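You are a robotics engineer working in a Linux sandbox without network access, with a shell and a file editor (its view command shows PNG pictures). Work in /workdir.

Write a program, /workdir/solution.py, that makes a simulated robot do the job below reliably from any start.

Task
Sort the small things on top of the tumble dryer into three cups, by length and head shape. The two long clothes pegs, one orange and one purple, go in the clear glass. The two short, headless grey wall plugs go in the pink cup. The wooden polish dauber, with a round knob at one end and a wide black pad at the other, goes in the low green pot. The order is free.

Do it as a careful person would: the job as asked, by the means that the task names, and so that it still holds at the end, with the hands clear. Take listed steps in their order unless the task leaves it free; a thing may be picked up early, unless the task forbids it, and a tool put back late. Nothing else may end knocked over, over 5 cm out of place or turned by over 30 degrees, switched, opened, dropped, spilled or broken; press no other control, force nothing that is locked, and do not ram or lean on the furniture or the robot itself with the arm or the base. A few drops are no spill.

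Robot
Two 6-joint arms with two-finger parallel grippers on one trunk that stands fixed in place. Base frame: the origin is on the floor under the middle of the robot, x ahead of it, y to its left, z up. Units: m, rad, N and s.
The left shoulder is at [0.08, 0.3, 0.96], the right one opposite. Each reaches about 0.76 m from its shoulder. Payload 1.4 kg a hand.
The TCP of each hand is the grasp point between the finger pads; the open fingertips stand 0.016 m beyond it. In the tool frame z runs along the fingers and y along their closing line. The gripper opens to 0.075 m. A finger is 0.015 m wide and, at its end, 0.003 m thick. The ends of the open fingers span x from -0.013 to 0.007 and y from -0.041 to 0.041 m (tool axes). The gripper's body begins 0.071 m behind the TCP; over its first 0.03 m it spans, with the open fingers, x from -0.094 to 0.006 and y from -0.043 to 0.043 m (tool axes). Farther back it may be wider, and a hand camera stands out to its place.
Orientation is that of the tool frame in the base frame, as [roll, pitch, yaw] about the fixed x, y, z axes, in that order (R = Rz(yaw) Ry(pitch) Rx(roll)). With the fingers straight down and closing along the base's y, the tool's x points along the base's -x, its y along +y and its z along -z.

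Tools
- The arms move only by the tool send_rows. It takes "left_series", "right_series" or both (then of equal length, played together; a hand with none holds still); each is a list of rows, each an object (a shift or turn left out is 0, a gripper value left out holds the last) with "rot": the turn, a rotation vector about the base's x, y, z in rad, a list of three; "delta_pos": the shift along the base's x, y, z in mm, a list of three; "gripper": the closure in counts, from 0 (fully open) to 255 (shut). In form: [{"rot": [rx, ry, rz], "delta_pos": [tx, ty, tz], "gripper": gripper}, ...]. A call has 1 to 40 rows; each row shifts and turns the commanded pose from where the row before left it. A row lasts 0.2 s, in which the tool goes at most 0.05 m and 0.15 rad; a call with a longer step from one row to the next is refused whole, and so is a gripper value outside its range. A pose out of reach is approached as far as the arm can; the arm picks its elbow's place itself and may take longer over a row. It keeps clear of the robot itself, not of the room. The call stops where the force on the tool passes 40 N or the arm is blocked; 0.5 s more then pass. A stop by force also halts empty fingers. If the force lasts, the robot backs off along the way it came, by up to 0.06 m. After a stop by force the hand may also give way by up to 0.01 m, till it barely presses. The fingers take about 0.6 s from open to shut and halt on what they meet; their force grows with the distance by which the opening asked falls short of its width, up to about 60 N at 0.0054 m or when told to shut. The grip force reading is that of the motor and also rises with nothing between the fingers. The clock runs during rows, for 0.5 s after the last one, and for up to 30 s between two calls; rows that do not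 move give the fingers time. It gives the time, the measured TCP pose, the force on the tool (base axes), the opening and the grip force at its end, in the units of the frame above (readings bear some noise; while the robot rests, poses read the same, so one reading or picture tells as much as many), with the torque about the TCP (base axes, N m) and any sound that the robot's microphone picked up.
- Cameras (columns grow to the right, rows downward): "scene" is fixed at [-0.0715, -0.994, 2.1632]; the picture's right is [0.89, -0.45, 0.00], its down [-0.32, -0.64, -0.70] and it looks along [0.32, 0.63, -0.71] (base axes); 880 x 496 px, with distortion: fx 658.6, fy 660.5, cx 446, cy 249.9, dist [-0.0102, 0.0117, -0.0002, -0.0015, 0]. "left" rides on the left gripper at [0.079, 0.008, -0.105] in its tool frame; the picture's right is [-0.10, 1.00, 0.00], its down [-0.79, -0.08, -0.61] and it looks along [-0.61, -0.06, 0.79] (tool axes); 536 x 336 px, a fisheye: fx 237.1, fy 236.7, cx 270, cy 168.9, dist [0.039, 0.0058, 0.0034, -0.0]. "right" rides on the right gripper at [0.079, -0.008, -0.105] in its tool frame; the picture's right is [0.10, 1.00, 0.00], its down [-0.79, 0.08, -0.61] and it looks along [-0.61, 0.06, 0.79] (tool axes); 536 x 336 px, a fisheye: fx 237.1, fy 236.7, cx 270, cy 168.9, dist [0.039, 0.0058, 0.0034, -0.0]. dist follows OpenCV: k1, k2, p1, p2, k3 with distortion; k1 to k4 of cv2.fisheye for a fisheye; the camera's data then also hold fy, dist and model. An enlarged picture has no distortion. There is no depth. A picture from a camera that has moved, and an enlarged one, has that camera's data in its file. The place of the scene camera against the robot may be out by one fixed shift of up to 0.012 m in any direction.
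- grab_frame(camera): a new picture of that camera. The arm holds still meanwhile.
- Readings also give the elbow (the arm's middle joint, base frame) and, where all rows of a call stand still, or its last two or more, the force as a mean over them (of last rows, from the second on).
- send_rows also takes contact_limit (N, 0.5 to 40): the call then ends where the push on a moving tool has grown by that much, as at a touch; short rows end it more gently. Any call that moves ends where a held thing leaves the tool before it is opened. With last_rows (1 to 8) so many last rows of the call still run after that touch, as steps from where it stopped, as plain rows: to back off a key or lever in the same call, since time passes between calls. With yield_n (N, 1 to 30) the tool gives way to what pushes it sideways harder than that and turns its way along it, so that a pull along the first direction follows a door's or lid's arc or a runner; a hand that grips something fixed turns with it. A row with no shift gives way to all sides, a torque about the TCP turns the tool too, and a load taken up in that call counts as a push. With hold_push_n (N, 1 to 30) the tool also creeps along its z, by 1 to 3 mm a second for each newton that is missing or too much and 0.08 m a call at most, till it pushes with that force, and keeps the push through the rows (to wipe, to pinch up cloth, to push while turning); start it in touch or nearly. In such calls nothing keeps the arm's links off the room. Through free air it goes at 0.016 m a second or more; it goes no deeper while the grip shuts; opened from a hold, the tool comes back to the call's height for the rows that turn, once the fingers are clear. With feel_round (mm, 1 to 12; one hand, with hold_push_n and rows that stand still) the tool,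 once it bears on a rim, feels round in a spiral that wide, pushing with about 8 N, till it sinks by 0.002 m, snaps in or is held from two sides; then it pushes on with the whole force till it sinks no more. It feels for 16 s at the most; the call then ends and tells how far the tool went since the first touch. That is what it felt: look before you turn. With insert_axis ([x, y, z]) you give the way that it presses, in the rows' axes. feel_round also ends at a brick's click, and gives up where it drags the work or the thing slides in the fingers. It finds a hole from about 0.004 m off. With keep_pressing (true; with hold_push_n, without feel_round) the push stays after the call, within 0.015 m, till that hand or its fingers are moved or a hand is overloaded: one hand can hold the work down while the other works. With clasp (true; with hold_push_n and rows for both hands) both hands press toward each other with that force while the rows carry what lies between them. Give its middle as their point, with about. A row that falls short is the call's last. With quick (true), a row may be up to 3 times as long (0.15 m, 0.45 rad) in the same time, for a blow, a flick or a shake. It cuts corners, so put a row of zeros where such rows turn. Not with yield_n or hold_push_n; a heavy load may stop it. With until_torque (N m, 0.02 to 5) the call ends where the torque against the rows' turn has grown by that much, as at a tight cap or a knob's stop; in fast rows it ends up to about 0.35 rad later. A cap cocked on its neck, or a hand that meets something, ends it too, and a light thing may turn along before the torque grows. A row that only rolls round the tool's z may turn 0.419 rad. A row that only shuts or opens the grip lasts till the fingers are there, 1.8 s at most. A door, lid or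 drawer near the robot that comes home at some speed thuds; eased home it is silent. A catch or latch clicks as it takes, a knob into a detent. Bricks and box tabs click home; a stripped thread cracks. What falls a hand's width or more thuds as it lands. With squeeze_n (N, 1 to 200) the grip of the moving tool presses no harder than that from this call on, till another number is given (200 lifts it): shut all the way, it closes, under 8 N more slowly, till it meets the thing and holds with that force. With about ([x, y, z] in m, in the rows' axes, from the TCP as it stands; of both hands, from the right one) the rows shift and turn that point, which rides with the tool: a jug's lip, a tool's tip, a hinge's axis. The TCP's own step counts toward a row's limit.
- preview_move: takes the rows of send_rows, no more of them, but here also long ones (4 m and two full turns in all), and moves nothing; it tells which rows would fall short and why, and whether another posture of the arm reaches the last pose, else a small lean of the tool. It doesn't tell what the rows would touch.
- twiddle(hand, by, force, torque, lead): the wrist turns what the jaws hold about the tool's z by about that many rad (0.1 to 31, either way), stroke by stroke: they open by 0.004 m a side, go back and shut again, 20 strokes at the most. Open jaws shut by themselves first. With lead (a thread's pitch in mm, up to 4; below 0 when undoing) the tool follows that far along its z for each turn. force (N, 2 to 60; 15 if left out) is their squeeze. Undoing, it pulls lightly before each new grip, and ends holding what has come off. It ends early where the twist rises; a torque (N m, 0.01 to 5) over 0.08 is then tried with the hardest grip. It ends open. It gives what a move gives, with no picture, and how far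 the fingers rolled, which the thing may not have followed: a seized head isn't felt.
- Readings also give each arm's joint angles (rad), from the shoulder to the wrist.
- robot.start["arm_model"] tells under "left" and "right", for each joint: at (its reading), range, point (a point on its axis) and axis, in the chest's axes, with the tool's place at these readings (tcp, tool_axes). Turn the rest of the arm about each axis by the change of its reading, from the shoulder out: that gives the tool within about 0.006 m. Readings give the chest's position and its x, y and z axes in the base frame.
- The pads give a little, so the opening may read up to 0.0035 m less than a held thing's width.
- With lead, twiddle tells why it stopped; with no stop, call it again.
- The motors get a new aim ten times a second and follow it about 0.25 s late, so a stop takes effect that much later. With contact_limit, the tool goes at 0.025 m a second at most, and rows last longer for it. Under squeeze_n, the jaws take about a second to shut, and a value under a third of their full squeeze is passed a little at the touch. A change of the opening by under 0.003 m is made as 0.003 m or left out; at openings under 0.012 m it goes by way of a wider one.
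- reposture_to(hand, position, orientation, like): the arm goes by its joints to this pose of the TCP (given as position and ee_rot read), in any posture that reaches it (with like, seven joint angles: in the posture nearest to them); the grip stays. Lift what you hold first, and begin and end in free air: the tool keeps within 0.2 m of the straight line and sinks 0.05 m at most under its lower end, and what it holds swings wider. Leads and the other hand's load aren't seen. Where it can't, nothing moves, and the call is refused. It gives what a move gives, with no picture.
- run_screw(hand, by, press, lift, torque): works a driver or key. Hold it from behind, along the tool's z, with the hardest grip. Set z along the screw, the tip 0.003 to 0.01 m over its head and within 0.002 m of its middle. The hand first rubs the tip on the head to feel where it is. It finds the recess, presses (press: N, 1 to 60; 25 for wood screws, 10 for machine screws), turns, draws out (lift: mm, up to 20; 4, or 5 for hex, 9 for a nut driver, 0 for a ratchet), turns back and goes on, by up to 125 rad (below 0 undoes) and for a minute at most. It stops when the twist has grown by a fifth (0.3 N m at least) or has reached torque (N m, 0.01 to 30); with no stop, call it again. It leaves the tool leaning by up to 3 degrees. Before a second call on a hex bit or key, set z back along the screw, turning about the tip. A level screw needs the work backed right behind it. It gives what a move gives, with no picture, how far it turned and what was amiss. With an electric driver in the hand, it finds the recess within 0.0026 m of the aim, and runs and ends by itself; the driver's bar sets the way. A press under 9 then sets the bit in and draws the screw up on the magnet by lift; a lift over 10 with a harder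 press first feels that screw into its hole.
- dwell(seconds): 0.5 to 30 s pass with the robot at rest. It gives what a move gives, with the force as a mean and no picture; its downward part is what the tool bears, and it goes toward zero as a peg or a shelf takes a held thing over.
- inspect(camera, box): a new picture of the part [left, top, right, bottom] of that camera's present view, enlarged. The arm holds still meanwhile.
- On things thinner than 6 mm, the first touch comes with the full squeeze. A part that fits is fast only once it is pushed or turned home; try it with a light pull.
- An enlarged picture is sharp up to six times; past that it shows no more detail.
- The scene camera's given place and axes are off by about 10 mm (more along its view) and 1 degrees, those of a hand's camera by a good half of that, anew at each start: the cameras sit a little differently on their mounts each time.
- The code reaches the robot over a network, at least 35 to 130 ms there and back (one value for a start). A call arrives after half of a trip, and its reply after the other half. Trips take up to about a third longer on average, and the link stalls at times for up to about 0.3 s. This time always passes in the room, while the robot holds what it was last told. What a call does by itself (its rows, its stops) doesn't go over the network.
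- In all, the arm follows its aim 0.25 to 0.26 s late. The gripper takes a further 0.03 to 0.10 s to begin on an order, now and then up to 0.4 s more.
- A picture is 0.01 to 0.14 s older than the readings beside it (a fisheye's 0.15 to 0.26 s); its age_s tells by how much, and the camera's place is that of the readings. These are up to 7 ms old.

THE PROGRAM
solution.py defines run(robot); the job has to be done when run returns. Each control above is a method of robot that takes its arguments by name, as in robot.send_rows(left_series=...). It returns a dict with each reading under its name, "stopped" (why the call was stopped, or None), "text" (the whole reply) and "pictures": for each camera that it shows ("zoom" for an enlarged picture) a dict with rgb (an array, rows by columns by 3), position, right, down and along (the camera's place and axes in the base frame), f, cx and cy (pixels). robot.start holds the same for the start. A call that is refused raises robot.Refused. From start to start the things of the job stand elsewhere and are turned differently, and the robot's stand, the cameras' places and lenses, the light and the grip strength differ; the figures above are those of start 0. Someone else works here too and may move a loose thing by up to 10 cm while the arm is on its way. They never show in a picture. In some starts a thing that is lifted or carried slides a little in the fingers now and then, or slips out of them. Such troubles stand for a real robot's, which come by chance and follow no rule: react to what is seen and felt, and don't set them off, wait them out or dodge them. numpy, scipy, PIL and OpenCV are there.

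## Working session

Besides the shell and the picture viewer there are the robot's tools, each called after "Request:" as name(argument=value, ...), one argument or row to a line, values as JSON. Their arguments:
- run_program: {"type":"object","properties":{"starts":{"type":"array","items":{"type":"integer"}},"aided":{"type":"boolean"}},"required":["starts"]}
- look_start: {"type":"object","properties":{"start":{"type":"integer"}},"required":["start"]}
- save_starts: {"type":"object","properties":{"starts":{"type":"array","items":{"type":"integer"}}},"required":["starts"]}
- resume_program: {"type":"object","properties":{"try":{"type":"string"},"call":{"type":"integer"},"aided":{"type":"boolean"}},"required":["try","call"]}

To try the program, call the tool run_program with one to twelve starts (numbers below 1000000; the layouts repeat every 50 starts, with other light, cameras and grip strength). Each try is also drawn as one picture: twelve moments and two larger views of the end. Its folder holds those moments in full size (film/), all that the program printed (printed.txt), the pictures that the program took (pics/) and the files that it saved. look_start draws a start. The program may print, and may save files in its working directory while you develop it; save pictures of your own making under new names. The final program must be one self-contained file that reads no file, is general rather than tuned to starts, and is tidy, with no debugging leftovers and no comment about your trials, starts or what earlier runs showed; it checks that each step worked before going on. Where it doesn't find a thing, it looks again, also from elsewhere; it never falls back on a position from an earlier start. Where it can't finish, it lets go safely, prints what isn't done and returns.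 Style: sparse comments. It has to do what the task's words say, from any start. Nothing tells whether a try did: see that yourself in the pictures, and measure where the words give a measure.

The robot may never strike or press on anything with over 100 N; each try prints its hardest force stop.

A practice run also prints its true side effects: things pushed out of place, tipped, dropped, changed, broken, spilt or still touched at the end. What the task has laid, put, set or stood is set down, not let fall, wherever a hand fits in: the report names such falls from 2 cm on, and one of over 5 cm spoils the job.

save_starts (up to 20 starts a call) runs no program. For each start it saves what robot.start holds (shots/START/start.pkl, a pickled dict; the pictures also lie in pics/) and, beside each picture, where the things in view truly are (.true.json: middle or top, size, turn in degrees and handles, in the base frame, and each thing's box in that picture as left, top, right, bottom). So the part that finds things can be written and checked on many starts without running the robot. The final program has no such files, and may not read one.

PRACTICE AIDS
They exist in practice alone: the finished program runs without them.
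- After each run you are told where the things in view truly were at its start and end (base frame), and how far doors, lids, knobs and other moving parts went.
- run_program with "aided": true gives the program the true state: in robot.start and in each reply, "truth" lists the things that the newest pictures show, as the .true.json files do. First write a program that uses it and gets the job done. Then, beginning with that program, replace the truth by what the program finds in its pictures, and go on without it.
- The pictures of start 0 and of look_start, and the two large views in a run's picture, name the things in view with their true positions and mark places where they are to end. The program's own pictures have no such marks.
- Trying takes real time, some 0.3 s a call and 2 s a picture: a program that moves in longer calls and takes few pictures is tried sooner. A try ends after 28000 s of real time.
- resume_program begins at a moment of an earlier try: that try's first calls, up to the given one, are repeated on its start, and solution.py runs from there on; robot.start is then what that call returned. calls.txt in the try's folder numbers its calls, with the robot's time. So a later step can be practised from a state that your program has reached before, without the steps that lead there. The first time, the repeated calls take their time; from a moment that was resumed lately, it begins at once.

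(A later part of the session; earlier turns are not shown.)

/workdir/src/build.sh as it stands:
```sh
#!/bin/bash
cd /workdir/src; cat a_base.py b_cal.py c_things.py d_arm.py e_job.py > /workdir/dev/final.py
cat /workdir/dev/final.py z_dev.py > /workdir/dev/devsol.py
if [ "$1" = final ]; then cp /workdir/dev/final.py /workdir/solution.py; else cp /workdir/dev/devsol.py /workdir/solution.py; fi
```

```bash
cd /workdir; src/build.sh final; cat src/a_base.py src/b_cal.py
```

```text
"""Sort the pegs, the wall plugs and the dauber on the dryer into their cups.

The hand cameras calibrate the arms and find each thing by its outline. Every grasp is planned
together with its release, and both are checked in a fresh picture just before they are made.
"""
import itertools
from dataclasses import dataclass, replace

import cv2
import numpy as np
from scipy import sparse
from scipy.spatial.transform import Rotation

SIGN = {"left": 1, "right": -1}
UP = np.array([0.0, 0.0, 1.0])
TABLE, HALF_TOP = 0.85, 0.299
SAFE = TABLE + 0.118
OPENING = 0.075


# ---------------------------------------------------------------- arm and hand

# Joints: yaw, shoulder, elbow, wrist pitch, wrist yaw, roll.
BASE, SHOULDER, UPPER, FORE, LINK, KINK = np.array([0.06, 0.3, 0.96]), 0.02, 0.264, 0.2523, 0.074, 0.24
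WRIST = np.array([-0.0436, 0.0, -0.1665])
DOWN = np.diag([-1.0, 1.0, -1.0])
LOW = np.array([-1.6, -1.45, 0.54, -1.49, -1.4, -2.01])
HIGH = np.array([1.6, 1.9, 2.95, 1.49, 1.4, 2.01])
BENT = 0.78     # with a straighter elbow the arm swings
FRICTION = np.radians([0.16, 0.68, 0.48, 0.38, 0.2, 0.25])
HOME = np.array([0.0, 0.465, 1.627, 1.047, 0.0, 0.0])
PARK = np.array([0.75, -0.05, 1.6, 1.2, 0.0, 0.0])
SURVEY = np.array([[-0.25, 0.19, 1.41, 1.35, -0.35, -0.1], [-0.09, 0.53, 1.21, 0.78, -0.43, -0.62],
                   [0.11, 0.38, 1.48, 0.97, -0.58, -1.68], [-0.51, 0.6, 1.11, 1.21, 0.55, 1.87],
                   [-0.74, 0.43, 1.32, 0.86, -0.23, 1.83]])
PARTS = np.array([[-0.2, 0.2], [0.0, 0.22], [0.08, 0.08], [-0.08, 0.05], [-0.22, 0.03]])
# Finger sections along the tool's z: z, x of the back edge, thickness.
FINGER = np.array([[16, -7, 2.5], [4, -15, 4.5], [-10, -27, 7.5], [-19, -35, 10.5],
                   [-40, -55, 18.5], [-49, -70, 22], [-55, -93, 25], [-70, -93, 26]]) / 1000
FRONT = 0.0065
TIP = np.array([FRONT, 0.0, 0.015])


def turn(axis, angle):
    angle = np.asarray(angle, float)
    i, j = (axis + 1) % 3, (axis + 2) % 3
    R = np.zeros(angle.shape + (3, 3))
    R[..., axis, axis] = 1
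    R[..., i, i] = R[..., j, j] = np.cos(angle)
    R[..., j, i] = np.sin(angle)
    R[..., i, j] = -np.sin(angle)
    return R


def spin(v):
    return Rotation.from_rotvec(v).as_matrix()


def unit(v):
    return v / (np.linalg.norm(v, axis=-1, keepdims=True) + 1e-12)


def grid(*axes):
    return np.stack(np.meshgrid(*axes, indexing="ij"), -1).reshape(-1, len(axes))


def placed(points, p, R):
    return points @ np.swapaxes(R, -1, -2) + p[..., None, :]


def aim(yaw, tilt, side=0.0, roll=0.0):
    return turn(2, yaw) @ turn(1, -np.asarray(tilt)) @ turn(0, side) @ DOWN @ turn(2, roll)


def forward(side, q):
    yaw, a, b, c, s, roll = np.moveaxis(q, -1, 0)
    tilt = np.pi - a - b - c
    r = SHOULDER + UPPER * np.sin(a) + FORE * np.sin(a + b - KINK) + LINK * np.sin(tilt)
    z = UPPER * np.cos(a) + FORE * np.cos(a + b - KINK) - LINK * np.cos(tilt)
    R = aim(yaw, tilt, s, roll)
    return BASE * [1, SIGN[side], 1] + np.stack([r * np.cos(yaw), r * np.sin(yaw), z], -1) - R @ WRIST, R


def inverse(side, p, R):
    w = p + R @ WRIST - BASE * [1, SIGN[side], 1]
    yaw = np.arctan2(w[..., 1], w[..., 0])
    A = turn(2, -yaw) @ R
    s = np.arcsin(np.clip(A[..., 1, 2], -1, 1))
    tilt = np.arctan2(A[..., 0, 2], -A[..., 2, 2])
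    roll = np.arctan2(A[..., 1, 0], A[..., 1, 1])
    r = np.hypot(w[..., 0], w[..., 1]) - SHOULDER - LINK * np.sin(tilt)
    z = w[..., 2] + LINK * np.cos(tilt)
    bend = np.arccos(np.clip((r * r + z * z - UPPER ** 2 - FORE ** 2) / (2 * UPPER * FORE), -1, 1))
    a = np.arctan2(r, z) - np.arctan2(FORE * np.sin(bend), UPPER + FORE * np.cos(bend))
    return np.stack([yaw, a, bend + KINK, np.pi - a - bend - KINK - tilt, s, roll], -1)


def pose_of(reply, side):
    return np.array(reply[side + "_position"]), Rotation.from_euler("xyz", reply[side + "_ee_rot"]).as_matrix()


def hand_pieces(width):
    """Convex pieces of the fingers and the gripper's body, as points on their edges."""
    pieces = [np.vstack([grid([back, FRONT], sign * (width / 2 + np.array([0, thick])), [z])
                         for z, back, thick in np.linspace(a, b, 3)])
              for sign in (1, -1) for a, b in zip(FINGER, FINGER[1:])]
    return pieces + [grid(np.linspace(-0.094, FRONT, 4), np.linspace(-0.044, 0.044, 5), [-0.063, -0.09]),
                     grid([-0.07, -0.014], [-0.03, 0, 0.03], [-0.12, -0.15])]


def hand_points(width):
    camera = grid([0.074, 0.1], [-0.012, 0.012], [-0.128, -0.102]), grid([0.02, 0.04, 0.06], [-0.008, 0.008], [-0.13, -0.114])
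    return np.unique(np.vstack([*hand_pieces(width), *camera]), axis=0)


# ---------------------------------------------------------------- pictures and calibration

# Per arm: six joint offsets, six sags, the camera's shift and turn on its mount, the shift of the whole arm.
ARM_SPREAD = np.r_[np.radians([0.6, 0.5, 0.6, 2.5, 2.5, 2.0, 0.01, 0.5, 0.5, 1.5, 1.5, 0.01]),
                   [0.005] * 3, np.radians([0.4] * 3), 0.003, 0.003, 0.006]
VIEW_SPREAD = np.r_[[0.0005] * 3, np.radians([0.1] * 3)]
# Middle hue and least saturation.
HUES = {"purple": (268, 0.28), "pink": (335, 0.16), "warm": (28, 0.28), "green": (118, 0.26), "teal": (176, 0.35)}


def joint_error(q, params):
    """True joint angles less the read ones."""
    yaw, a, b, c, s, _ = np.moveaxis(q, -1, 0)
    tilt = np.pi - a - b - c
    hand = 0.2 * np.sin(tilt)
    fore = hand + FORE * np.sin(a + b - KINK)
    across = 0.05 * np.tanh(8 * s * np.cos(tilt)) + 0.1 * s * np.cos(tilt)
    load = np.stack([0 * yaw, fore + UPPER * np.sin(a), fore, hand, across, 0 * yaw], -1)
    return params[..., :6] + params[..., 6:12] * load


def arm_shift(side, params):
    """Joint errors turn the hand, but in the middle of the work space they hardly shift it."""
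    return params[..., 18:] + forward(side, HOME)[0] - forward(side, HOME + joint_error(HOME, params))[0]


def true_pose(side, q, params):
    p, R = forward(side, q + joint_error(q, params))
    return p + arm_shift(side, params), R


class View:
    """A hand camera's picture, with the place of the camera as calibrated."""

    def __init__(self, picture, side, reply, params, load=None):
        self.side, self.rgb, self.lens = side, np.ascontiguousarray(picture["rgb"]), picture["dist"]
        self.focal, self.middle = np.array([picture["f"], picture["fy"]]), np.array([picture["cx"], picture["cy"]])
        p, R = pose_of(reply, side)
        self.q, self.width, self.load = inverse(side, p, R), reply[side + "_width"], load
        u, _, v = np.linalg.svd(np.array([picture["right"], picture["down"], picture["along"]]).T)
        self.mount = R.T @ (picture["position"] - p), R.T @ u @ v
        self.own = np.zeros(6)
        self.place(params)
        self.develop(params)

    def in_tool(self, params):
        return self.mount[0] + params[..., 12:15], spin(params[..., 15:18]) @ self.mount[1]

    def camera(self, params):
        (p, R), (at, axes) = true_pose(self.side, self.q, params), self.in_tool(params)
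        return p + np.einsum("...ij,...j->...i", R, at) + self.own[:3], spin(self.own[3:]) @ R @ axes

    def place(self, params):
        self.at, self.axes = self.camera(params)

    def bend(self, t):
        return 1 + t * t * np.polyval(self.lens[::-1], t * t)

    def pixels(self, d):
        r = np.hypot(d[..., :1], d[..., 1:2]) + 1e-12
        t = np.minimum(np.arctan2(r, d[..., 2:]), 1.5)
        return d[..., :2] / r * t * self.bend(t) * self.focal + self.middle

    def project(self, points):
        return self.pixels((points - self.at) @ self.axes)

    def project_tool(self, points, params):
        at, axes = self.in_tool(params)
        return self.pixels(np.einsum("...i,...ij->...j", points - at, axes))

    def rays(self, uv):
        xy = (uv - self.middle) / self.focal
        t = r = np.hypot(xy[:, :1], xy[:, 1:]) + 1e-12
        for _ in range(10):
            t = r / self.bend(t)
        return np.c_[xy / r * np.sin(t), np.cos(t)]

    def hull(self, uv):
        return cv2.fillConvexPoly(np.zeros(self.rgb.shape[:2], np.uint8), cv2.convexHull(uv.round().astype(np.int32)), 1)

    def develop(self, params):
        """Mask the hand and the lens's dark corners; make masks of hue, against the top's grey, and log brightness."""
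        v, u = np.indices(self.rgb.shape[:2])
        free = (np.hypot(u - self.middle[0], v - self.middle[1]) < 0.49 * u.shape[1]).astype(np.uint8)
        for piece in hand_pieces(self.width) + ([] if self.load is None else [self.load]):
            free &= 1 - self.hull(self.project_tool(piece, params))
        self.free = cv2.erode(free, cv2.getStructuringElement(cv2.MORPH_ELLIPSE, (9, 9)))
        uv = self.project(grid(np.arange(0.42, 0.8, 0.01), np.arange(-0.24, 0.25, 0.01), [TABLE]))
        u, v = uv[((uv >= 0) & (uv < free.shape[::-1])).all(1)].astype(int).T
        grey = self.rgb[v, u][self.free[v, u] > 0] + 1.0
        grey = grey[grey.min(1) > 0.6 * grey.max(1)]
        cast = np.median(grey / grey.mean(1, keepdims=True), 0) if len(grey) > 20 else np.array([1.06, 1.01, 0.93])
        hue, saturation, value = cv2.split(cv2.cvtColor((self.rgb / cast).astype(np.float32), cv2.COLOR_RGB2HSV))
        saturation *= value / (value + 12)
        self.cues = {name: np.clip((28 - np.abs((hue - middle + 180) % 360 - 180)) / 8, 0, 1)
                     * np.clip((saturation - least) / 0.16 + 0.5, 0, 1) for name, (middle, least) in HUES.items()}
        self.colourless = cv2.erode((sum(self.cues.values()) < 0.5).astype(np.uint8), np.ones((7, 7)))
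        self.cues["label"] = self.cues["teal"] + self.cues["warm"]
        self.cues["grey"] = self.cues["plain"] = self.cues["dark line"] = np.log(self.rgb.mean(2, dtype=np.float32) + 10)

    def confine(self, middle):
        """Keep the search for grey things off the top's edges."""
        side = 1 + 1j * np.linspace(-1, 1, 40)
        border = np.concatenate([side * 1j ** k for k in range(4)]) * (HALF_TOP - 0.006) + complex(*middle)
        uv = self.project(np.c_[border.real, border.imag, np.full(len(border), TABLE)])
        self.colourless &= cv2.fillPoly(np.zeros_like(self.colourless), [uv.round().astype(np.int32)], 1)


def miss_of(at_a, a, at_b, b, kind, level):
    """The angle by which two lines of sight miss each other: anywhere (kind 0), or along x or y (1, 2) at a level."""
    na, nb = np.cross(at_b - at_a, a), np.cross(at_b - at_a, b)
    skew = np.sum(na * b, 1) / np.sqrt(np.sum(na * na + nb * nb, 1) + 1e-12)
    fa, fb = (np.minimum(d[:, 2:], -0.05) for d in (a, b))
    ra, rb = (level - at_a[:, 2:]) / fa, (level - at_b[:, 2:]) / fb
    gap = (at_a + ra * a - at_b - rb * b) / np.hypot(ra / fa, rb / fb)
    return np.choose(kind, [skew, gap[:, 0], gap[:, 1]])


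class Calibration:
    """Finds the arms' joint errors and camera mounts from what their pictures have in common."""

    def __init__(self):
        self.params = {side: np.zeros(len(ARM_SPREAD)) for side in SIGN}
        self.views, self.pairs, self.tips = [], [], {}
        self.sift = cv2.SIFT_create(contrastThreshold=0.012, enable_precise_upscale=True)

    def add(self, view):
        mask = cv2.erode(view.free, np.ones((13, 13)))
        keys, marks = self.sift.detectAndCompute(cv2.cvtColor(view.rgb, cv2.COLOR_RGB2GRAY), mask)
        view.keys = view.rays(np.array([k.pt for k in keys]).reshape(-1, 2))
        view.marks = np.sqrt(marks / marks.sum(1, keepdims=True)) if len(keys) > 20 else None
        for k, other in enumerate(self.views):
            if view.marks is not None and other.marks is not None and np.linalg.norm(view.at - other.at) > 0.02:
                like = view.marks @ other.marks.T
                best, top = like.argmax(1), np.partition(like, -2, axis=1)[:, -2:]
                good = np.nonzero((1 - top[:, 1] < 0.6 * (1 - top[:, 0])) & (like.argmax(0)[best] == np.arange(len(best))))[0]
                good = good[::len(good) // 60 + 1]
                self.link(len(self.views), k, 0, 0, view.keys[good], other.keys[best[good]])
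        self.views.append(view)

    def link(self, i, j, kind, level, a, b):
        self.pairs.append(np.c_[np.tile([i, j, kind, level], (len(a), 1)), a, b])

    def add_sightings(self, seen):
        """One point of known height, as each of several views places it."""
        rays = [(self.views.index(v), unit((p - v.at) @ v.axes)[None], p[2]) for v, p in seen]
        for (i, a, level), (j, b, _) in itertools.combinations(rays, 2):
            for kind in (1, 2):
                self.link(i, j, kind, level, a, b)

    def add_tip(self, views):
        """The shut fingers are what stays dark in all pictures of one hand."""
        grey = np.sort([v.rgb.mean(2) for v in views], 0)[-2]
        left, top = views[0].project_tool(TIP, self.params[views[0].side]).astype(int) - 30
        patch = grey[top:top + 60, left:left + 60]
        parts = cv2.connectedComponents((patch < (np.median(patch[:10]) + patch[-1].min()) / 2).astype(np.uint8))[1]
        v, u = np.nonzero(parts == parts[-1, patch[-1].argmin()])
        if 0 < v.min() < 50:
            self.tips[views[0].side] = views[0], np.array([left + u[v < v.min() + 4].mean(), top + v.min()])

    def solve(self, gates):
        pairs, n, m = np.vstack(self.pairs), len(self.views), len(ARM_SPREAD)
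        (i, j, kind), level = pairs[:, :3].astype(int).T, pairs[:, 3:4]
        own = {side: slice(m * k, m * k + m) for k, side in enumerate(SIGN)}
        spread = np.r_[ARM_SPREAD, ARM_SPREAD, np.tile(VIEW_SPREAD, n)]
        x = np.concatenate([self.params[side] for side in SIGN] + [v.own for v in self.views])
        for gate in gates:
            chain = np.zeros((n, 6, len(x)))
            for k, v in enumerate(self.views):
                at, axes = v.camera(self.params[v.side] + 1e-5 * np.eye(m))
                w = axes @ v.axes.T
                chain[k, :, own[v.side]] = np.c_[at - v.at, w[:, 2, 1], w[:, 0, 2], w[:, 1, 0]].T * 1e5
                chain[k, :, 2 * m + 6 * k:2 * m + 6 * k + 6] = np.eye(6)
            chain = chain.reshape(6 * n, -1)
            at, axes = np.array([v.at for v in self.views]), np.array([v.axes for v in self.views])
            sight = [at[i], np.einsum("nij,nj->ni", axes[i], pairs[:, 4:7]), at[j], np.einsum("nij,nj->ni", axes[j], pairs[:, 7:])]
            miss = miss_of(*sight, kind, level)
            slope = [miss_of(*sight[:k], s + (np.cross(e, s) if k % 2 else e), *sight[k + 1:], kind, level) - miss
                     for k, s in enumerate(sight) for e in 1e-6 * np.eye(3)]
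            scale = np.where(kind, max(gate, 0.006), gate)
            weight = 1 / (1 + (miss / scale) ** 2) / (1.5 * scale)
            columns = np.c_[6 * i[:, None] + np.arange(6), 6 * j[:, None] + np.arange(6)]
            J = sparse.csr_matrix(((1e6 * weight * slope).T.ravel(), columns.ravel(), 12 * np.arange(len(miss) + 1)), (len(miss), 6 * n))
            normal = chain.T @ (J.T @ J) @ chain + np.diag(spread ** -2.0)
            pull = chain.T @ (J.T @ (miss * weight)) + x / spread ** 2
            for side, (v, uv) in self.tips.items():
                here = v.project_tool(TIP, self.params[side])
                J = (v.project_tool(TIP, self.params[side] + 1e-5 * np.eye(m)) - here) * 1e5
                normal[own[side], own[side]] += J @ J.T
                pull[own[side]] += J @ (here - uv)
            x = x - np.linalg.solve(normal, pull)
            self.params = dict(zip(SIGN, x[:2 * m].reshape(2, m)))
            for v, slack in zip(self.views, x[2 * m:].reshape(n, 6)):
                v.own = slack
                v.place(self.params[v.side])
```

```bash
cd /workdir; cat src/c_things.py src/d_arm.py
```

```text
# ---------------------------------------------------------------- the things and how they are found

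# Cues whose edges count either way round, with the slope at which an edge begins to count.
GREYS = {"grey": 0.04, "plain": 0.015, "dark line": 0.015}


def ring(z, radius, count=36):
    normals = np.exp(2j * np.pi * np.arange(count) / count)
    return z / 1000, radius * normals, normals, np.ones(count)


def lines(z, *parts):
    """Straight edges (from, to, weight) in mm, with what they bound on their left; a weight below 0 asks for no edge."""
    points, normals, weights = [], [], []
    for a, b, weight in parts:
        count = int(np.clip(abs(b - a) / 4, 2, 10))
        points += list(a + (b - a) * (np.arange(count) + 0.5) / count)
        normals += [-1j * (b - a) / abs(b - a)] * count
        weights += [weight] * count
    return z / 1000, np.array(points), np.array(normals), np.array(weights)


def outline(z, profile, closed=True):
    """The outline of a shape given by its half widths along its length."""
    corners = [complex(u, w) for u, w in profile[::-1]] + [complex(u, -w) for u, w in profile]
    return lines(z, *[(corners[k - 1], corners[k], 1) for k in range(0 if closed else 1, len(corners))])


def standing(profile, count=24):
    """Sections of a round thing, from its heights and radii in mm."""
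    angles = np.arange(count) * 2 * np.pi / count
    return np.array([[(r * np.cos(a), r * np.sin(a), z) for a in angles] for z, r in profile]) / 1000


def block(a, b, height):
    return np.array([grid([-a, a], [-b, b], [z]) for z in np.linspace(0, height, 5)]) / 1000


def lying(profile):
    return standing(profile, 12)[..., ::-1] + max(r for _, r in profile) / 1000 * UP


@dataclass(eq=False)
class Kind:
    cue: str
    layers: list            # outlines at one or more heights
    yaws: tuple             # range of turns to search
    solid: tuple            # half length, half width, radius round them, height
    least: float            # score of a true match
    shape: np.ndarray       # its sections
    hollow: tuple = None    # of a cup: inner radius below and above, height of the floor and of the rim
    grips: tuple = ()       # place along the thing, direction towards the camera
    widths: tuple = None    # wide and narrow opening; least and most while held
    hang: tuple = None      # best tilt from grasp to release, its tolerance and the cost at that
    dark: int = 0           # how many of the first sections lack the cue's colour


ROUND, ANY, FACING = (0, 0.1), (0, 2 * np.pi), (-0.34, 0.35)
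PEG_SHAPE, PLUG_SHAPE = [(-36, 11), (36, 5.5)], [(u, 4) for u in (-18, -6, 6, 18)]
DAUBER_SHAPE = [(-42, 17), (-26, 18), (-18, 18), (-8, 8), (18, 8), (24, 11), (32, 13), (39, 11), (43, 6)]
PEG = dict(layers=[outline(z, PEG_SHAPE) for z in (1, 11)], yaws=ANY, solid=(0.036, 0.01, 0, 0.011), least=0.4,
           shape=np.array([grid([u], [-w, w], [0, 11]) for u, w in np.linspace(*PEG_SHAPE, 8)]) / 1000,
           grips=((0.018, np.pi), (0.018, 0)), widths=(0.044, 0.027, 0.006, 0.024), hang=(1.0, 0.5, 1.5))
KINDS = {
    "powder box": Kind("label", [outline(1, [(-40, 86), (0, 86)], False)], FACING, (0.043, 0.086, 0, 0.23), 0.24, block(42, 85, 220)),
    "jug": Kind("green", [outline(16, [(-45, 70), (0, 70)], False)], FACING, (0.022, 0.052, 0.02, 0.27), 0.24,
                standing([(z, 39) for z in (0, 50, 100, 150)]) * [1, 1.8, 1]),
    "pink cup": Kind("pink", [ring(0, 28), ring(60, 33)], ROUND, (0, 0, 0.034, 0.06), 0.3,
                     standing([(0, 28), (60, 33)]), (0.027, 0.0315, 0.004, 0.06)),
    "green pot": Kind("green", [ring(0, 28), ring(35, 29.5)], ROUND, (0, 0, 0.03, 0.09), 0.29,
                      standing([(0, 28), (35, 29.5)]), (0.0265, 0.0275, 0.004, 0.035)),
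    "glass": Kind("dark line", [ring(92, 36.5), ring(92, 39)], ROUND, (0, 0, 0.04, 0.092), 0.28,
                  standing([(91, 38), (92, 38)]), (0.032, 0.036, 0.012, 0.092)),
    "salt": Kind("grey", [outline(60, [(-48, 28), (48, 28)]), outline(1, [(-48, 29), (-8, 29)], False)], FACING,
                 (0.05, 0.03, 0, 0.06), 0.22, block(50, 30, 60)),
    "dauber": Kind("warm", [ring(17, 18), ring(79, 12)], ROUND, (0, 0, 0.018, 0.085), 0.4, standing(DAUBER_SHAPE, 12) + 0.042 * UP,
                   grips=((0, 0),), widths=(0.058, 0.046, 0.018, 0.031), hang=(0, 0.6, 3.5), dark=1),
    "fallen dauber": Kind("warm", [outline(16, DAUBER_SHAPE[1:])], ANY, (0.042, 0.017, 0, 0.036), 0.35, lying(DAUBER_SHAPE),
                          grips=((0.031, np.pi), (0.031, 0)), widths=(0.056, 0.044, 0.013, 0.031), hang=(1.57, 0.6, 3.5), dark=1),
    "orange peg": Kind("warm", **PEG),
    "purple peg": Kind("purple", **PEG),
    "plug": Kind("plain", [lines(4, *[(-16 + w, 16 + w, 1) for w in (-3.5j, 0, 3.5j)], *[(u - 4j, u + 4j, 3) for u in (-18, 18)],
                                 *[(u + w, u + 10 + w, -1.5) for u in (-33, 23) for w in (-3.5j, 0, 3.5j)],
                                 *[(-12 + w, 12 + w, -1) for w in (-14j, 14j)])],
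                 (0, np.pi), (0.018, 0.004, 0, 0.008), 0.28, lying(PLUG_SHAPE),
                 grips=((0.006, np.pi), (-0.006, 0)), widths=(0.034, 0.019, 0.003, 0.012), hang=(0.7, 1.2, 1.5)),
}
GOALS = {"dauber": "green pot", "orange peg": "glass", "purple peg": "glass", "plug": "pink cup"}


@dataclass(eq=False)
class Thing:
    name: str
    kind: Kind
    pose: np.ndarray = None     # x, y and turn; None while its place is unknown
    seen: bool = False          # in the latest look round
    doubted: np.ndarray = None  # the pose that a close look has failed to confirm
    done: bool = False
    tries: int = 0

    def frame(self):
        return np.r_[self.pose[:2], TABLE], turn(2, self.pose[2])


@dataclass
class Match:
    pose: np.ndarray
    score: float
    share: float        # how much of the outline is in view


def clearance(points, things):
    """The least distance of each set of points from these things; small flat ones count as a little farther."""
    least = np.full(points.shape[:-2], np.inf)
    flat, height = (points[..., 0] + 1j * points[..., 1]).astype(np.complex64), (points[..., 2] - TABLE).astype(np.float32)
    for thing in things:
        a, b, radius, top = thing.kind.solid
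        d = (flat - np.complex64(complex(*thing.pose[:2]))) * np.complex64(np.exp(-1j * thing.pose[2]))
        beside = np.hypot(np.maximum(np.abs(d.real) - a, 0), np.maximum(np.abs(d.imag) - b, 0)) - radius
        gap = np.hypot(np.maximum(beside, 0), np.maximum(height - top, 0))
        least = np.minimum(least, gap.min(-1) + (0.006 if top < 0.02 else 0))
    return least


def edges(image, cue, scale):
    """The directions of an image's edges as complex numbers, short for faint ones; scale is in pixels a millimetre."""
    image = cv2.GaussianBlur(image, None, 0.8 if cue in GREYS else 1.2)
    if cue in ("plain", "dark line"):
        ground = cv2.medianBlur((45 * image + 0.5).astype(np.uint8), 2 * int(7 * scale + 0.5) + 1) / np.float32(45)
        image = np.minimum(image - cv2.GaussianBlur(ground, None, 0.7), 0 if cue == "dark line" else 9)
    slope = (cv2.Sobel(image, -1, 0, 1) + 1j * cv2.Sobel(image, -1, 1, 0)) / 8
    slope /= np.sqrt(slope.real ** 2 + slope.imag ** 2 + GREYS.get(cue, 0.1) ** 2)
    return slope * slope if cue in GREYS else -slope


def blurred(field):
    return cv2.GaussianBlur(field.real, None, 1) + 1j * cv2.GaussianBlur(field.imag, None, 1)


def edge_field(views, cue, z, corner, size):
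    """Direction of the edges that the views agree on at a level, in millimetre cells."""
    cells = np.asarray(size) // 8
    nodes = grid(*[corner[k] + (8 * np.arange(-1, cells[k] + 1) + 3.5) / 1000 for k in (0, 1)], [z]).reshape(*cells + 2, 3)

    def fine(a):
        return cv2.resize(a.astype(np.float32), None, fx=8, fy=8)[8:-8, 8:-8]

    total, seen = np.zeros(8 * cells, np.complex64), np.zeros(8 * cells, np.float32)
    for v in views:
        uv, reach = fine(v.project(nodes)), np.linalg.norm(nodes - v.at, axis=-1)
        sharpness = np.clip(v.focal[0] ** 2 * (v.at[2] - z - 0.01) / reach ** 3 / 1e6, 0, 1)
        weight = fine(sharpness) * cv2.erode(cv2.remap(v.free, uv, None, cv2.INTER_NEAREST), np.ones((5, 5)))
        field = edges(cv2.remap(v.cues[cue], uv, None, cv2.INTER_LINEAR), cue, 1)
        if cue == "plain":
            field *= cv2.remap(v.colourless, uv, None, cv2.INTER_NEAREST)
        total += weight * field
        seen += weight
    return blurred(total / (seen + 0.05))


def scores(kind, views, middle, span, yaws, step):
    """Score of a kind's outlines for each turn and each place within span of middle, and these places."""
    order, count = 2 if kind.cue in GREYS else 1, np.full(2, 2 * int(span * 1000 / step) + 1)
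    margin = int(max(np.abs(layer[1]).max() for layer in kind.layers)) + 4
    first = middle[:2] - (count - 1) / 2000 * step
    score = np.zeros((len(yaws), *count), np.float32)
    for z, points, normals, weights in kind.layers:
        field = edge_field(views, kind.cue, TABLE + z, first - margin / 1000, count * step + 2 * margin + 8)
        weights = (weights / weights[weights > 0].sum() / len(kind.layers)).astype(np.float32)
        for k, yaw in enumerate(yaws):
            for p, n, w in zip(points * np.exp(1j * yaw), normals * np.exp(1j * yaw), weights):
                i, j = margin + round(p.real), margin + round(p.imag)
                cut = field[i:i + count[0] * step:step, j:j + count[1] * step:step]
                score[k] += w * ((cut * np.complex64(n.conjugate() ** order)).real if w > 0 else np.abs(cut))
    return score, first + np.moveaxis(np.indices(count), 0, -1) * step / 1000


def silhouette(sections):
    """Pixels round a shape whose sections are given in pixels, and the outward directions there."""
    corner = sections.min((0, 1)) - 2
    canvas = np.zeros((4 * (sections.max((0, 1)) - corner + 2)).astype(int)[::-1], np.uint8)
    for pair in zip(sections, sections[1:]):
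        cv2.fillConvexPoly(canvas, cv2.convexHull((4 * (np.vstack(pair) - corner)).round().astype(np.int32)), 1)
    uv = max(cv2.findContours(canvas, cv2.RETR_EXTERNAL, cv2.CHAIN_APPROX_NONE)[0], key=len)[::8, 0] / 4 + corner
    outward = (np.roll(uv, -1, 0) - np.roll(uv, 1, 0)) @ [1, -1j]
    return uv, outward / (np.abs(outward) + 1e-9)


def fit(kind, views, pose, span, leeway=0.0):
    """The place within span at which the views best show a kind's silhouette; its height may be off by the leeway."""
    shape = placed(kind.shape[kind.dark:], np.r_[pose[:2], TABLE], turn(2, pose[2]))
    middle, across = shape.mean((0, 1)), np.linspace(-span, span, 17)
    shifts = grid(across, across, np.unique(np.linspace(-leeway, leeway, 13)))
    total, seen, whole = np.zeros(len(shifts)), np.zeros(len(shifts)), 1
    for v in views:
        centre, distance = v.project(middle), np.linalg.norm(middle - v.at)
        if distance > 0.05 and (np.abs(centre - v.middle) < v.middle + 40).all():
            uv, outward = silhouette(v.project(shape))
            zoom = distance / np.linalg.norm(middle + shifts - v.at, axis=1)
            uv = (v.project(middle + shifts)[:, None] + zoom[:, None, None] * (uv - centre)).astype(np.float32)
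            field = edges(v.cues[kind.cue], kind.cue, v.focal[0] / distance / 1000) * (v.colourless if kind.cue == "plain" else 1)
            field = cv2.remap((blurred(field) * v.free)[..., None].view(np.float32), uv, None, cv2.INTER_LINEAR) @ [1, 1j]
            total += (field @ outward.conjugate() ** (2 if kind.cue in GREYS else 1)).real
            seen += cv2.remap(v.free, uv, None, cv2.INTER_NEAREST).sum(1)
            whole += len(outward)
    score = total / np.maximum(seen + 10, 0.4 * seen.max())
    k = np.argmax(score - 1200 * np.sum(shifts ** 2, 1) * (leeway > 0))
    return Match(pose + shifts[k] * [1, 1, 0], score[k], seen[len(seen) // 2] / whole)


def refine(kind, views, pose):
    """The best match near a pose, by the outlines and the silhouette."""
    yaws = pose[2] + (np.zeros(1) if kind.yaws == ROUND else np.linspace(-0.2, 0.2, 11))
    score, places = scores(kind, views, pose, 0.005, yaws, 1)
    k, i, j = np.unravel_index(score.argmax(), score.shape)
    match = fit(kind, views, np.r_[places[i, j], yaws[k]], 0.03 if kind.yaws == FACING else 0.008)
    match.score = (match.score + score[k, i, j]) / 2
    return match


def search(kind, views, middle, others):
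    """The best matches on the top, where none of the others stands."""
    def vacant(places):
        return clearance(np.insert(places, 2, TABLE, -1)[..., None, :], others) > 0.008

    yaws = np.arange(*kind.yaws, 0.17)
    score, places = scores(kind, views, middle, HALF_TOP + 0.01, yaws, 3)
    score[:, ~vacant(places)] = -1
    for _ in range(4):
        k, i, j = np.unravel_index(score.argmax(), score.shape)
        match = refine(kind, views, np.r_[places[i, j], yaws[k]])
        if vacant(match.pose[:2]):
            yield match
        score[:, np.linalg.norm(places - places[i, j], axis=-1) < 0.02] = -1


def colour_inside(thing, cup, views):
    """How well the views agree that some spot in a cup has the thing's colour."""
    across = np.arange(-0.028, 0.03, 0.004)
    spots = grid(across, across, np.arange(cup.kind.hollow[3], 0.018, -0.004))
    spots = spots[np.hypot(spots[:, 0], spots[:, 1]) < cup.kind.hollow[0]] + cup.frame()[0]
    votes, seen = 0, 1
    for v in views:
        uv = v.project(spots)[None].astype(np.float32)
        free = cv2.remap(v.free, uv, None, cv2.INTER_NEAREST)
        votes, seen = votes + free * cv2.remap(v.cues[thing.kind.cue], uv, None, cv2.INTER_LINEAR), seen + free
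    return np.max(votes / seen)


def find_top(views):
    """The middle of the dryer's top, from its front and side edges."""
    field, width = edge_field(views, "grey", TABLE, (0.2, -0.48), (560, 960)).real, round(2000 * HALF_TOP)
    front = field[:260, 280:680].mean(1).argmax()
    across = -field[front + 20:].mean(0)
    return np.array([0.2 + front / 1000, -0.48 + (across[:-width] + across[width:]).argmax() / 1000]) + HALF_TOP


# ---------------------------------------------------------------- moving

class Trouble(Exception):
    """A step did not work out; the job looks round and goes on."""


def crowding(gap, wanted=0.022):
    return np.where(gap < 0.002, 1000, 6 * np.maximum(1 - gap / wanted, 0) ** 2 + 4000 * np.maximum(0.007 - gap, 0))


class Arm:
    def __init__(self, job, side):
        self.job, self.side = job, side
        self.sent, self.slip = self.q, np.zeros(6)

    @property
    def q(self):
        return inverse(self.side, *pose_of(self.job.reply, self.side))

    @property
    def width(self):
        return self.job.reply[self.side + "_width"]

    @property
    def load(self):
        return self.job.held.load if self.job.held and self.job.held.arm is self else None

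    @property
    def params(self):
        return self.job.calibration.params[self.side]

    def mirrored(self, q):
        return q * [SIGN[self.side], 1, 1, 1, SIGN[self.side], SIGN[self.side]]

    def pose(self, q=None):
        return true_pose(self.side, self.q if q is None else q, self.params)

    def joints(self, p, R):
        """The readings at which the hand truly has this pose, and by how much they pass the joints' limits."""
        true = inverse(self.side, p - arm_shift(self.side, self.params), R)
        q = true - joint_error(true - joint_error(true, self.params), self.params)
        return q, np.maximum(np.maximum(LOW - np.minimum(q, true), np.maximum(q, true) - HIGH), 0).sum(-1)

    def strain(self, p, R, rise):
        """A cost for the arm's postures at a pose and at rise above it."""
        (q, excess), (risen, more) = self.joints(p, R), self.joints(p + np.multiply.outer(rise, UP), R)
        elbow = np.minimum(q[:, 2], risen[:, 2])
        cost = 0.4 * q[:, 4] ** 2 + 0.08 * q[:, 5] ** 2 + 3 * np.maximum(0.95 - elbow, 0) + 25 * np.maximum(BENT - elbow, 0)
        return np.where(excess + more > 0, np.inf, cost)

    def points(self):
        return np.vstack([hand_points(self.width)] + ([] if self.load is None else [self.load]))

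    def send(self, rows, **options):
        for k in range(0, len(rows), 40):
            self.job.reply = self.job.robot.send_rows(**{self.side + "_series": rows[k:k + 40]}, **options)
            if self.job.reply["stopped"]:
                self.sent, self.slip = self.q, np.zeros(6)
                raise Trouble(self.job.reply["stopped"])

    def grip(self, width):
        if abs(width - self.width) > 0.002:
            self.send([{"gripper": int(np.clip(round(255 * (1 - width / OPENING)), 0, 255))}], squeeze_n=SQUEEZE)

    def follow(self, path, step=0.035):
        """Move along a path of joint readings. The order leads each joint by its friction; other lag fades on the way."""
        def steps(q):
            p, R = forward(self.side, q)
            return np.diff(p, axis=0), Rotation.from_matrix(R[1:] @ R[:-1].transpose(0, 2, 1)).as_rotvec()

        path = np.vstack([self.q, path])
        path = np.vstack([np.linspace(a, b, 4, endpoint=False) for a, b in zip(path, path[1:])] + [path[-1]])
        slips = np.array(list(itertools.accumulate(np.diff(path, axis=0), lambda s, dq: np.clip(s + dq / 0.003, -1, 1),
                                                   initial=self.slip)))
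        way = np.r_[0, np.cumsum(np.linalg.norm(steps(path)[0], axis=1))][:, None]
        # A share of the other lag is put down to not knowing just where the order stands.
        lag = 0.8 * (self.sent - path[0] - FRICTION * self.slip)
        orders = path + FRICTION * slips + lag * np.exp(-way / 0.02)
        shift, spun = (np.linalg.norm(s, axis=1) for s in steps(orders))
        time = np.r_[0, np.cumsum(np.maximum(shift / step, spun / (3.8 * step)) + 1e-9)]
        marks = np.linspace(0, time[-1], int(time[-1]) + 2)
        rows = [{"delta_pos": (1000 * a).tolist(), "rot": b.tolist()}
                for a, b in zip(*steps(np.column_stack([np.interp(marks, time, joint) for joint in orders.T])))]
        self.sent, self.slip = orders[-1], slips[-1]
        self.send(rows + [{}])

    def line(self, p, R, step=0.012, tries=1):
        """Go straight to a pose, and with more tries make up for what is left."""
        for k in range(tries):
            here, axes = self.pose()
            if k and np.linalg.norm((p - here) * [1, 1, 0.5]) < 0.0018:
                break
            t = np.linspace(0, 1, int(np.linalg.norm(p - here) / 0.01) + 2)[1:, None]
            q = self.joints(here + t * (p - here), spin(t * Rotation.from_matrix(R @ axes.T).as_rotvec()) @ axes)[0]
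            self.follow(np.clip(q, LOW - 0.02, HIGH + 0.02), step)

    def upward(self, p, R):
        """The path straight up from a pose till all is above the cups; the hand tilts outward to keep the elbow bent."""
        points, path, extra, start = self.points(), [], 0.0, self.joints(p, R)[0]
        lowest = points[(points @ R[2]).argmin()]
        for height in np.arange(0, 0.25, 0.008):
            extras = extra + np.arange(0, 0.2, 0.01)
            axes = spin(-extras[:, None] * turn(2, start[0])[:, 1]) @ R
            q, excess = self.joints(p + (R - axes) @ lowest + height * UP, axes)
            k = np.argmin(excess + np.maximum(min(start[2] - 0.001, BENT) - q[:, 2], 0))
            extra = extras[k]
            path.append(np.clip(q[k], LOW, HIGH))
            if placed(points, *self.pose(path[-1]))[:, 2].min() > SAFE:
                break

    def travel(self, goal):
        """Rise, then go to these joint readings on a bow that keeps off things and keeps a load over the top."""
        rise = self.upward(*self.pose())
        t = np.linspace(0, 1, 25)[:, None]
        bows = grid([0, -0.2, 0.2], [0, -0.08, -0.16, -0.3, -0.5, 0.2], [0, 0.25, 0.5, 0.8, -0.25], [0, -0.25], [0], [0])
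        points, best = self.points()[::3], (np.inf, None)
        for bow in sorted(bows, key=np.linalg.norm):
            if np.linalg.norm(bow) > best[0]:
                break
            path = np.clip(rise[-1] + t * (goal - rise[-1]) + np.sin(np.pi * t) * bow, LOW, HIGH)
            p, R = self.pose(path)
            cloud = placed(points, p, R)
            low = cloud[..., 2].min(-1)
            cost = np.linalg.norm(bow) + 100 * max(min(SAFE - 0.004, low[0], low[-1]) - 0.002 - low.min(), 0)
            cost += np.mean(crowding(clearance(cloud, self.job.obstacles()), 0.03))
            if self.load is not None:
                cost += self.job.exposure(placed(self.load, p, R).mean(1)) + 5 * np.mean(np.maximum(low - SAFE, 0))
            if cost < best[0]:
                best = cost, path
        if len(rise) > 2:
            self.follow(rise[1:], 0.02)
        if np.abs(goal - self.q).max() > 0.03:
            self.follow(best[1][1:], 0.038 if self.load is None else 0.028)


# ---------------------------------------------------------------- planning

SQUEEZE = 20
EMPTY = 0.003
HOVER = 0.03
KNOB = 0.074
SIDES = np.arange(-1.6, 1.6, 0.08)
DETOUR, HOPELESS = 3, 60.0    # costs: of laying a thing down on the way, and of a plan not worth trying


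@dataclass
class Step:
    """A pose of the hand against a thing, to be reached straight down from rise above it."""
    cost: float
    p: np.ndarray
    R: np.ndarray
    rise: float

    def at(self, thing):
        origin, axes = thing.frame()
        return origin + axes @ self.p, axes @ self.R


@dataclass
class Plan:
    thing: Thing
    arm: Arm
    grip: tuple
    tilt: float
    load: np.ndarray        # the thing's points in the tool frame
    opening: float = None
    grasp: Step = None
    release: Step = None    # None if the thing first has to be laid elsewhere


def cheapest(arm, thing, steps, points, obstacles, limit=100):
    """Of these steps (costs, places, axes, rises), the cheapest that the arm reaches with the hand clear."""
    cost, p, R, rise = steps
    origin, axes = thing.frame()
    at, turned = origin + p @ axes.T, axes @ R
    cost, best = cost + arm.strain(at, turned, rise), None
    for k in np.argsort(cost)[:60]:
        if cost[k] >= limit:
            break
        cloud = placed(points, at[k] + np.linspace(0, 0.09, 4)[:, None] * UP, turned[k])
        body = cloud[0, points[:, 2] < -0.06, 2].min() - TABLE
        overhang = np.abs(cloud[0, cloud[0, :, 2] < TABLE + 0.004, :2] - arm.job.middle).max(initial=0) - HALF_TOP
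        total = cost[k] + crowding(min(clearance(cloud, obstacles).min(), body)) + np.clip(400 * (overhang + 0.008), 0, 6)
        if total < limit:
            best, limit = Step(total, p[k], R[k], rise[k]), total
    return best


def grasp_steps(kind, grip, tilt, opening):
    """Poses that take a thing at this grip and tilt; the first lies square to it."""
    if kind.yaws == ROUND:
        R = aim(np.arange(0, 2 * np.pi, 0.1), tilt)
        p, cost = KNOB * UP - R @ [-0.003, 0, 0.005], np.full(len(R), 0.5 * tilt ** 2)
    else:
        skew, side = grid(np.outer(np.arange(5), [0.15, -0.15]).ravel()[1:], np.outer(np.arange(4), [0.09, -0.09]).ravel()[1:]).T
        R = aim(grip[1] + np.pi + skew, tilt, side)
        p = [grip[0], 0, 0] - R @ [0, 0, 0.012]
        p[:, 2] = -(R[:, 2] @ grid([FINGER[0, 1], FRONT], [-opening / 2, opening / 2], [FINGER[0, 0]]).T).min(1)
        cost = 18 * skew ** 2 + 60 * side ** 2 + 1.5 * tilt ** 2
    return cost + 100 * (kind.widths[0] - opening), p, R, np.full(len(R), HOVER)


def release_steps(plan, cup, filled):
    """Poses that hold the load as deep in a cup as the hand can go, for each tilt and from each side."""
    (below, above, floor, top), outside, margin = cup.kind.hollow, cup.kind.solid[2], 0.005
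    (hang, tolerance, weight), floor = plan.thing.kind.hang, floor + filled
    tilts = np.arange(-0.3, 1.46, 0.05)
    tilts = tilts[np.abs(tilts - plan.tilt - hang) <= tolerance]
    cloud = placed(np.vstack([plan.load, hand_points(plan.thing.kind.widths[1])]), np.zeros(3), aim(0, tilts))
    load = cloud[:, :len(plan.load)]
    shifts = np.linspace(-0.026, 0.026, 27) - load[..., 0].mean(1, keepdims=True)
    radius = np.hypot(cloud[:, None, :, 0] + shifts[..., None], cloud[:, None, :, 1])
    ground = np.interp(radius, [below - margin, above - margin, above - margin + 1e-4, outside + margin, outside + margin + 1e-4],
                       [floor, top, top + margin, top + margin, margin])
    height = (ground - cloud[:, None, :, 2]).max(-1)
    foot = height + load[..., 2].min(1, keepdims=True)
    widest = np.where((cloud[:, None, :, 2] + height[..., None] < top) & (radius < outside), radius, 0).max(-1)
    cost = 70 * (foot - floor) + 40 * widest + np.where(foot > top - 0.012, np.inf, 0)
    cost += (weight * ((tilts - plan.tilt - hang) / tolerance) ** 2 + 2 * np.maximum(tilts - 0.9, 0))[:, None]
    # For each tilt the best shift, and nearer ones in case the cup is hard to reach.
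    picks = sorted({(k, j) for pull in (0, 100, 400) for k, j in enumerate((cost + pull * shifts).argmin(1))})
    k, j = np.array(picks * len(SIDES), int).reshape(-1, 2).T
    yaws = SIDES.repeat(len(picks))
    p = np.c_[shifts[k, j] * np.cos(yaws), shifts[k, j] * np.sin(yaws), height[k, j]]
    return cost[k, j], p, aim(yaws, tilts[k]), top + 0.014 - foot[k, j]
```

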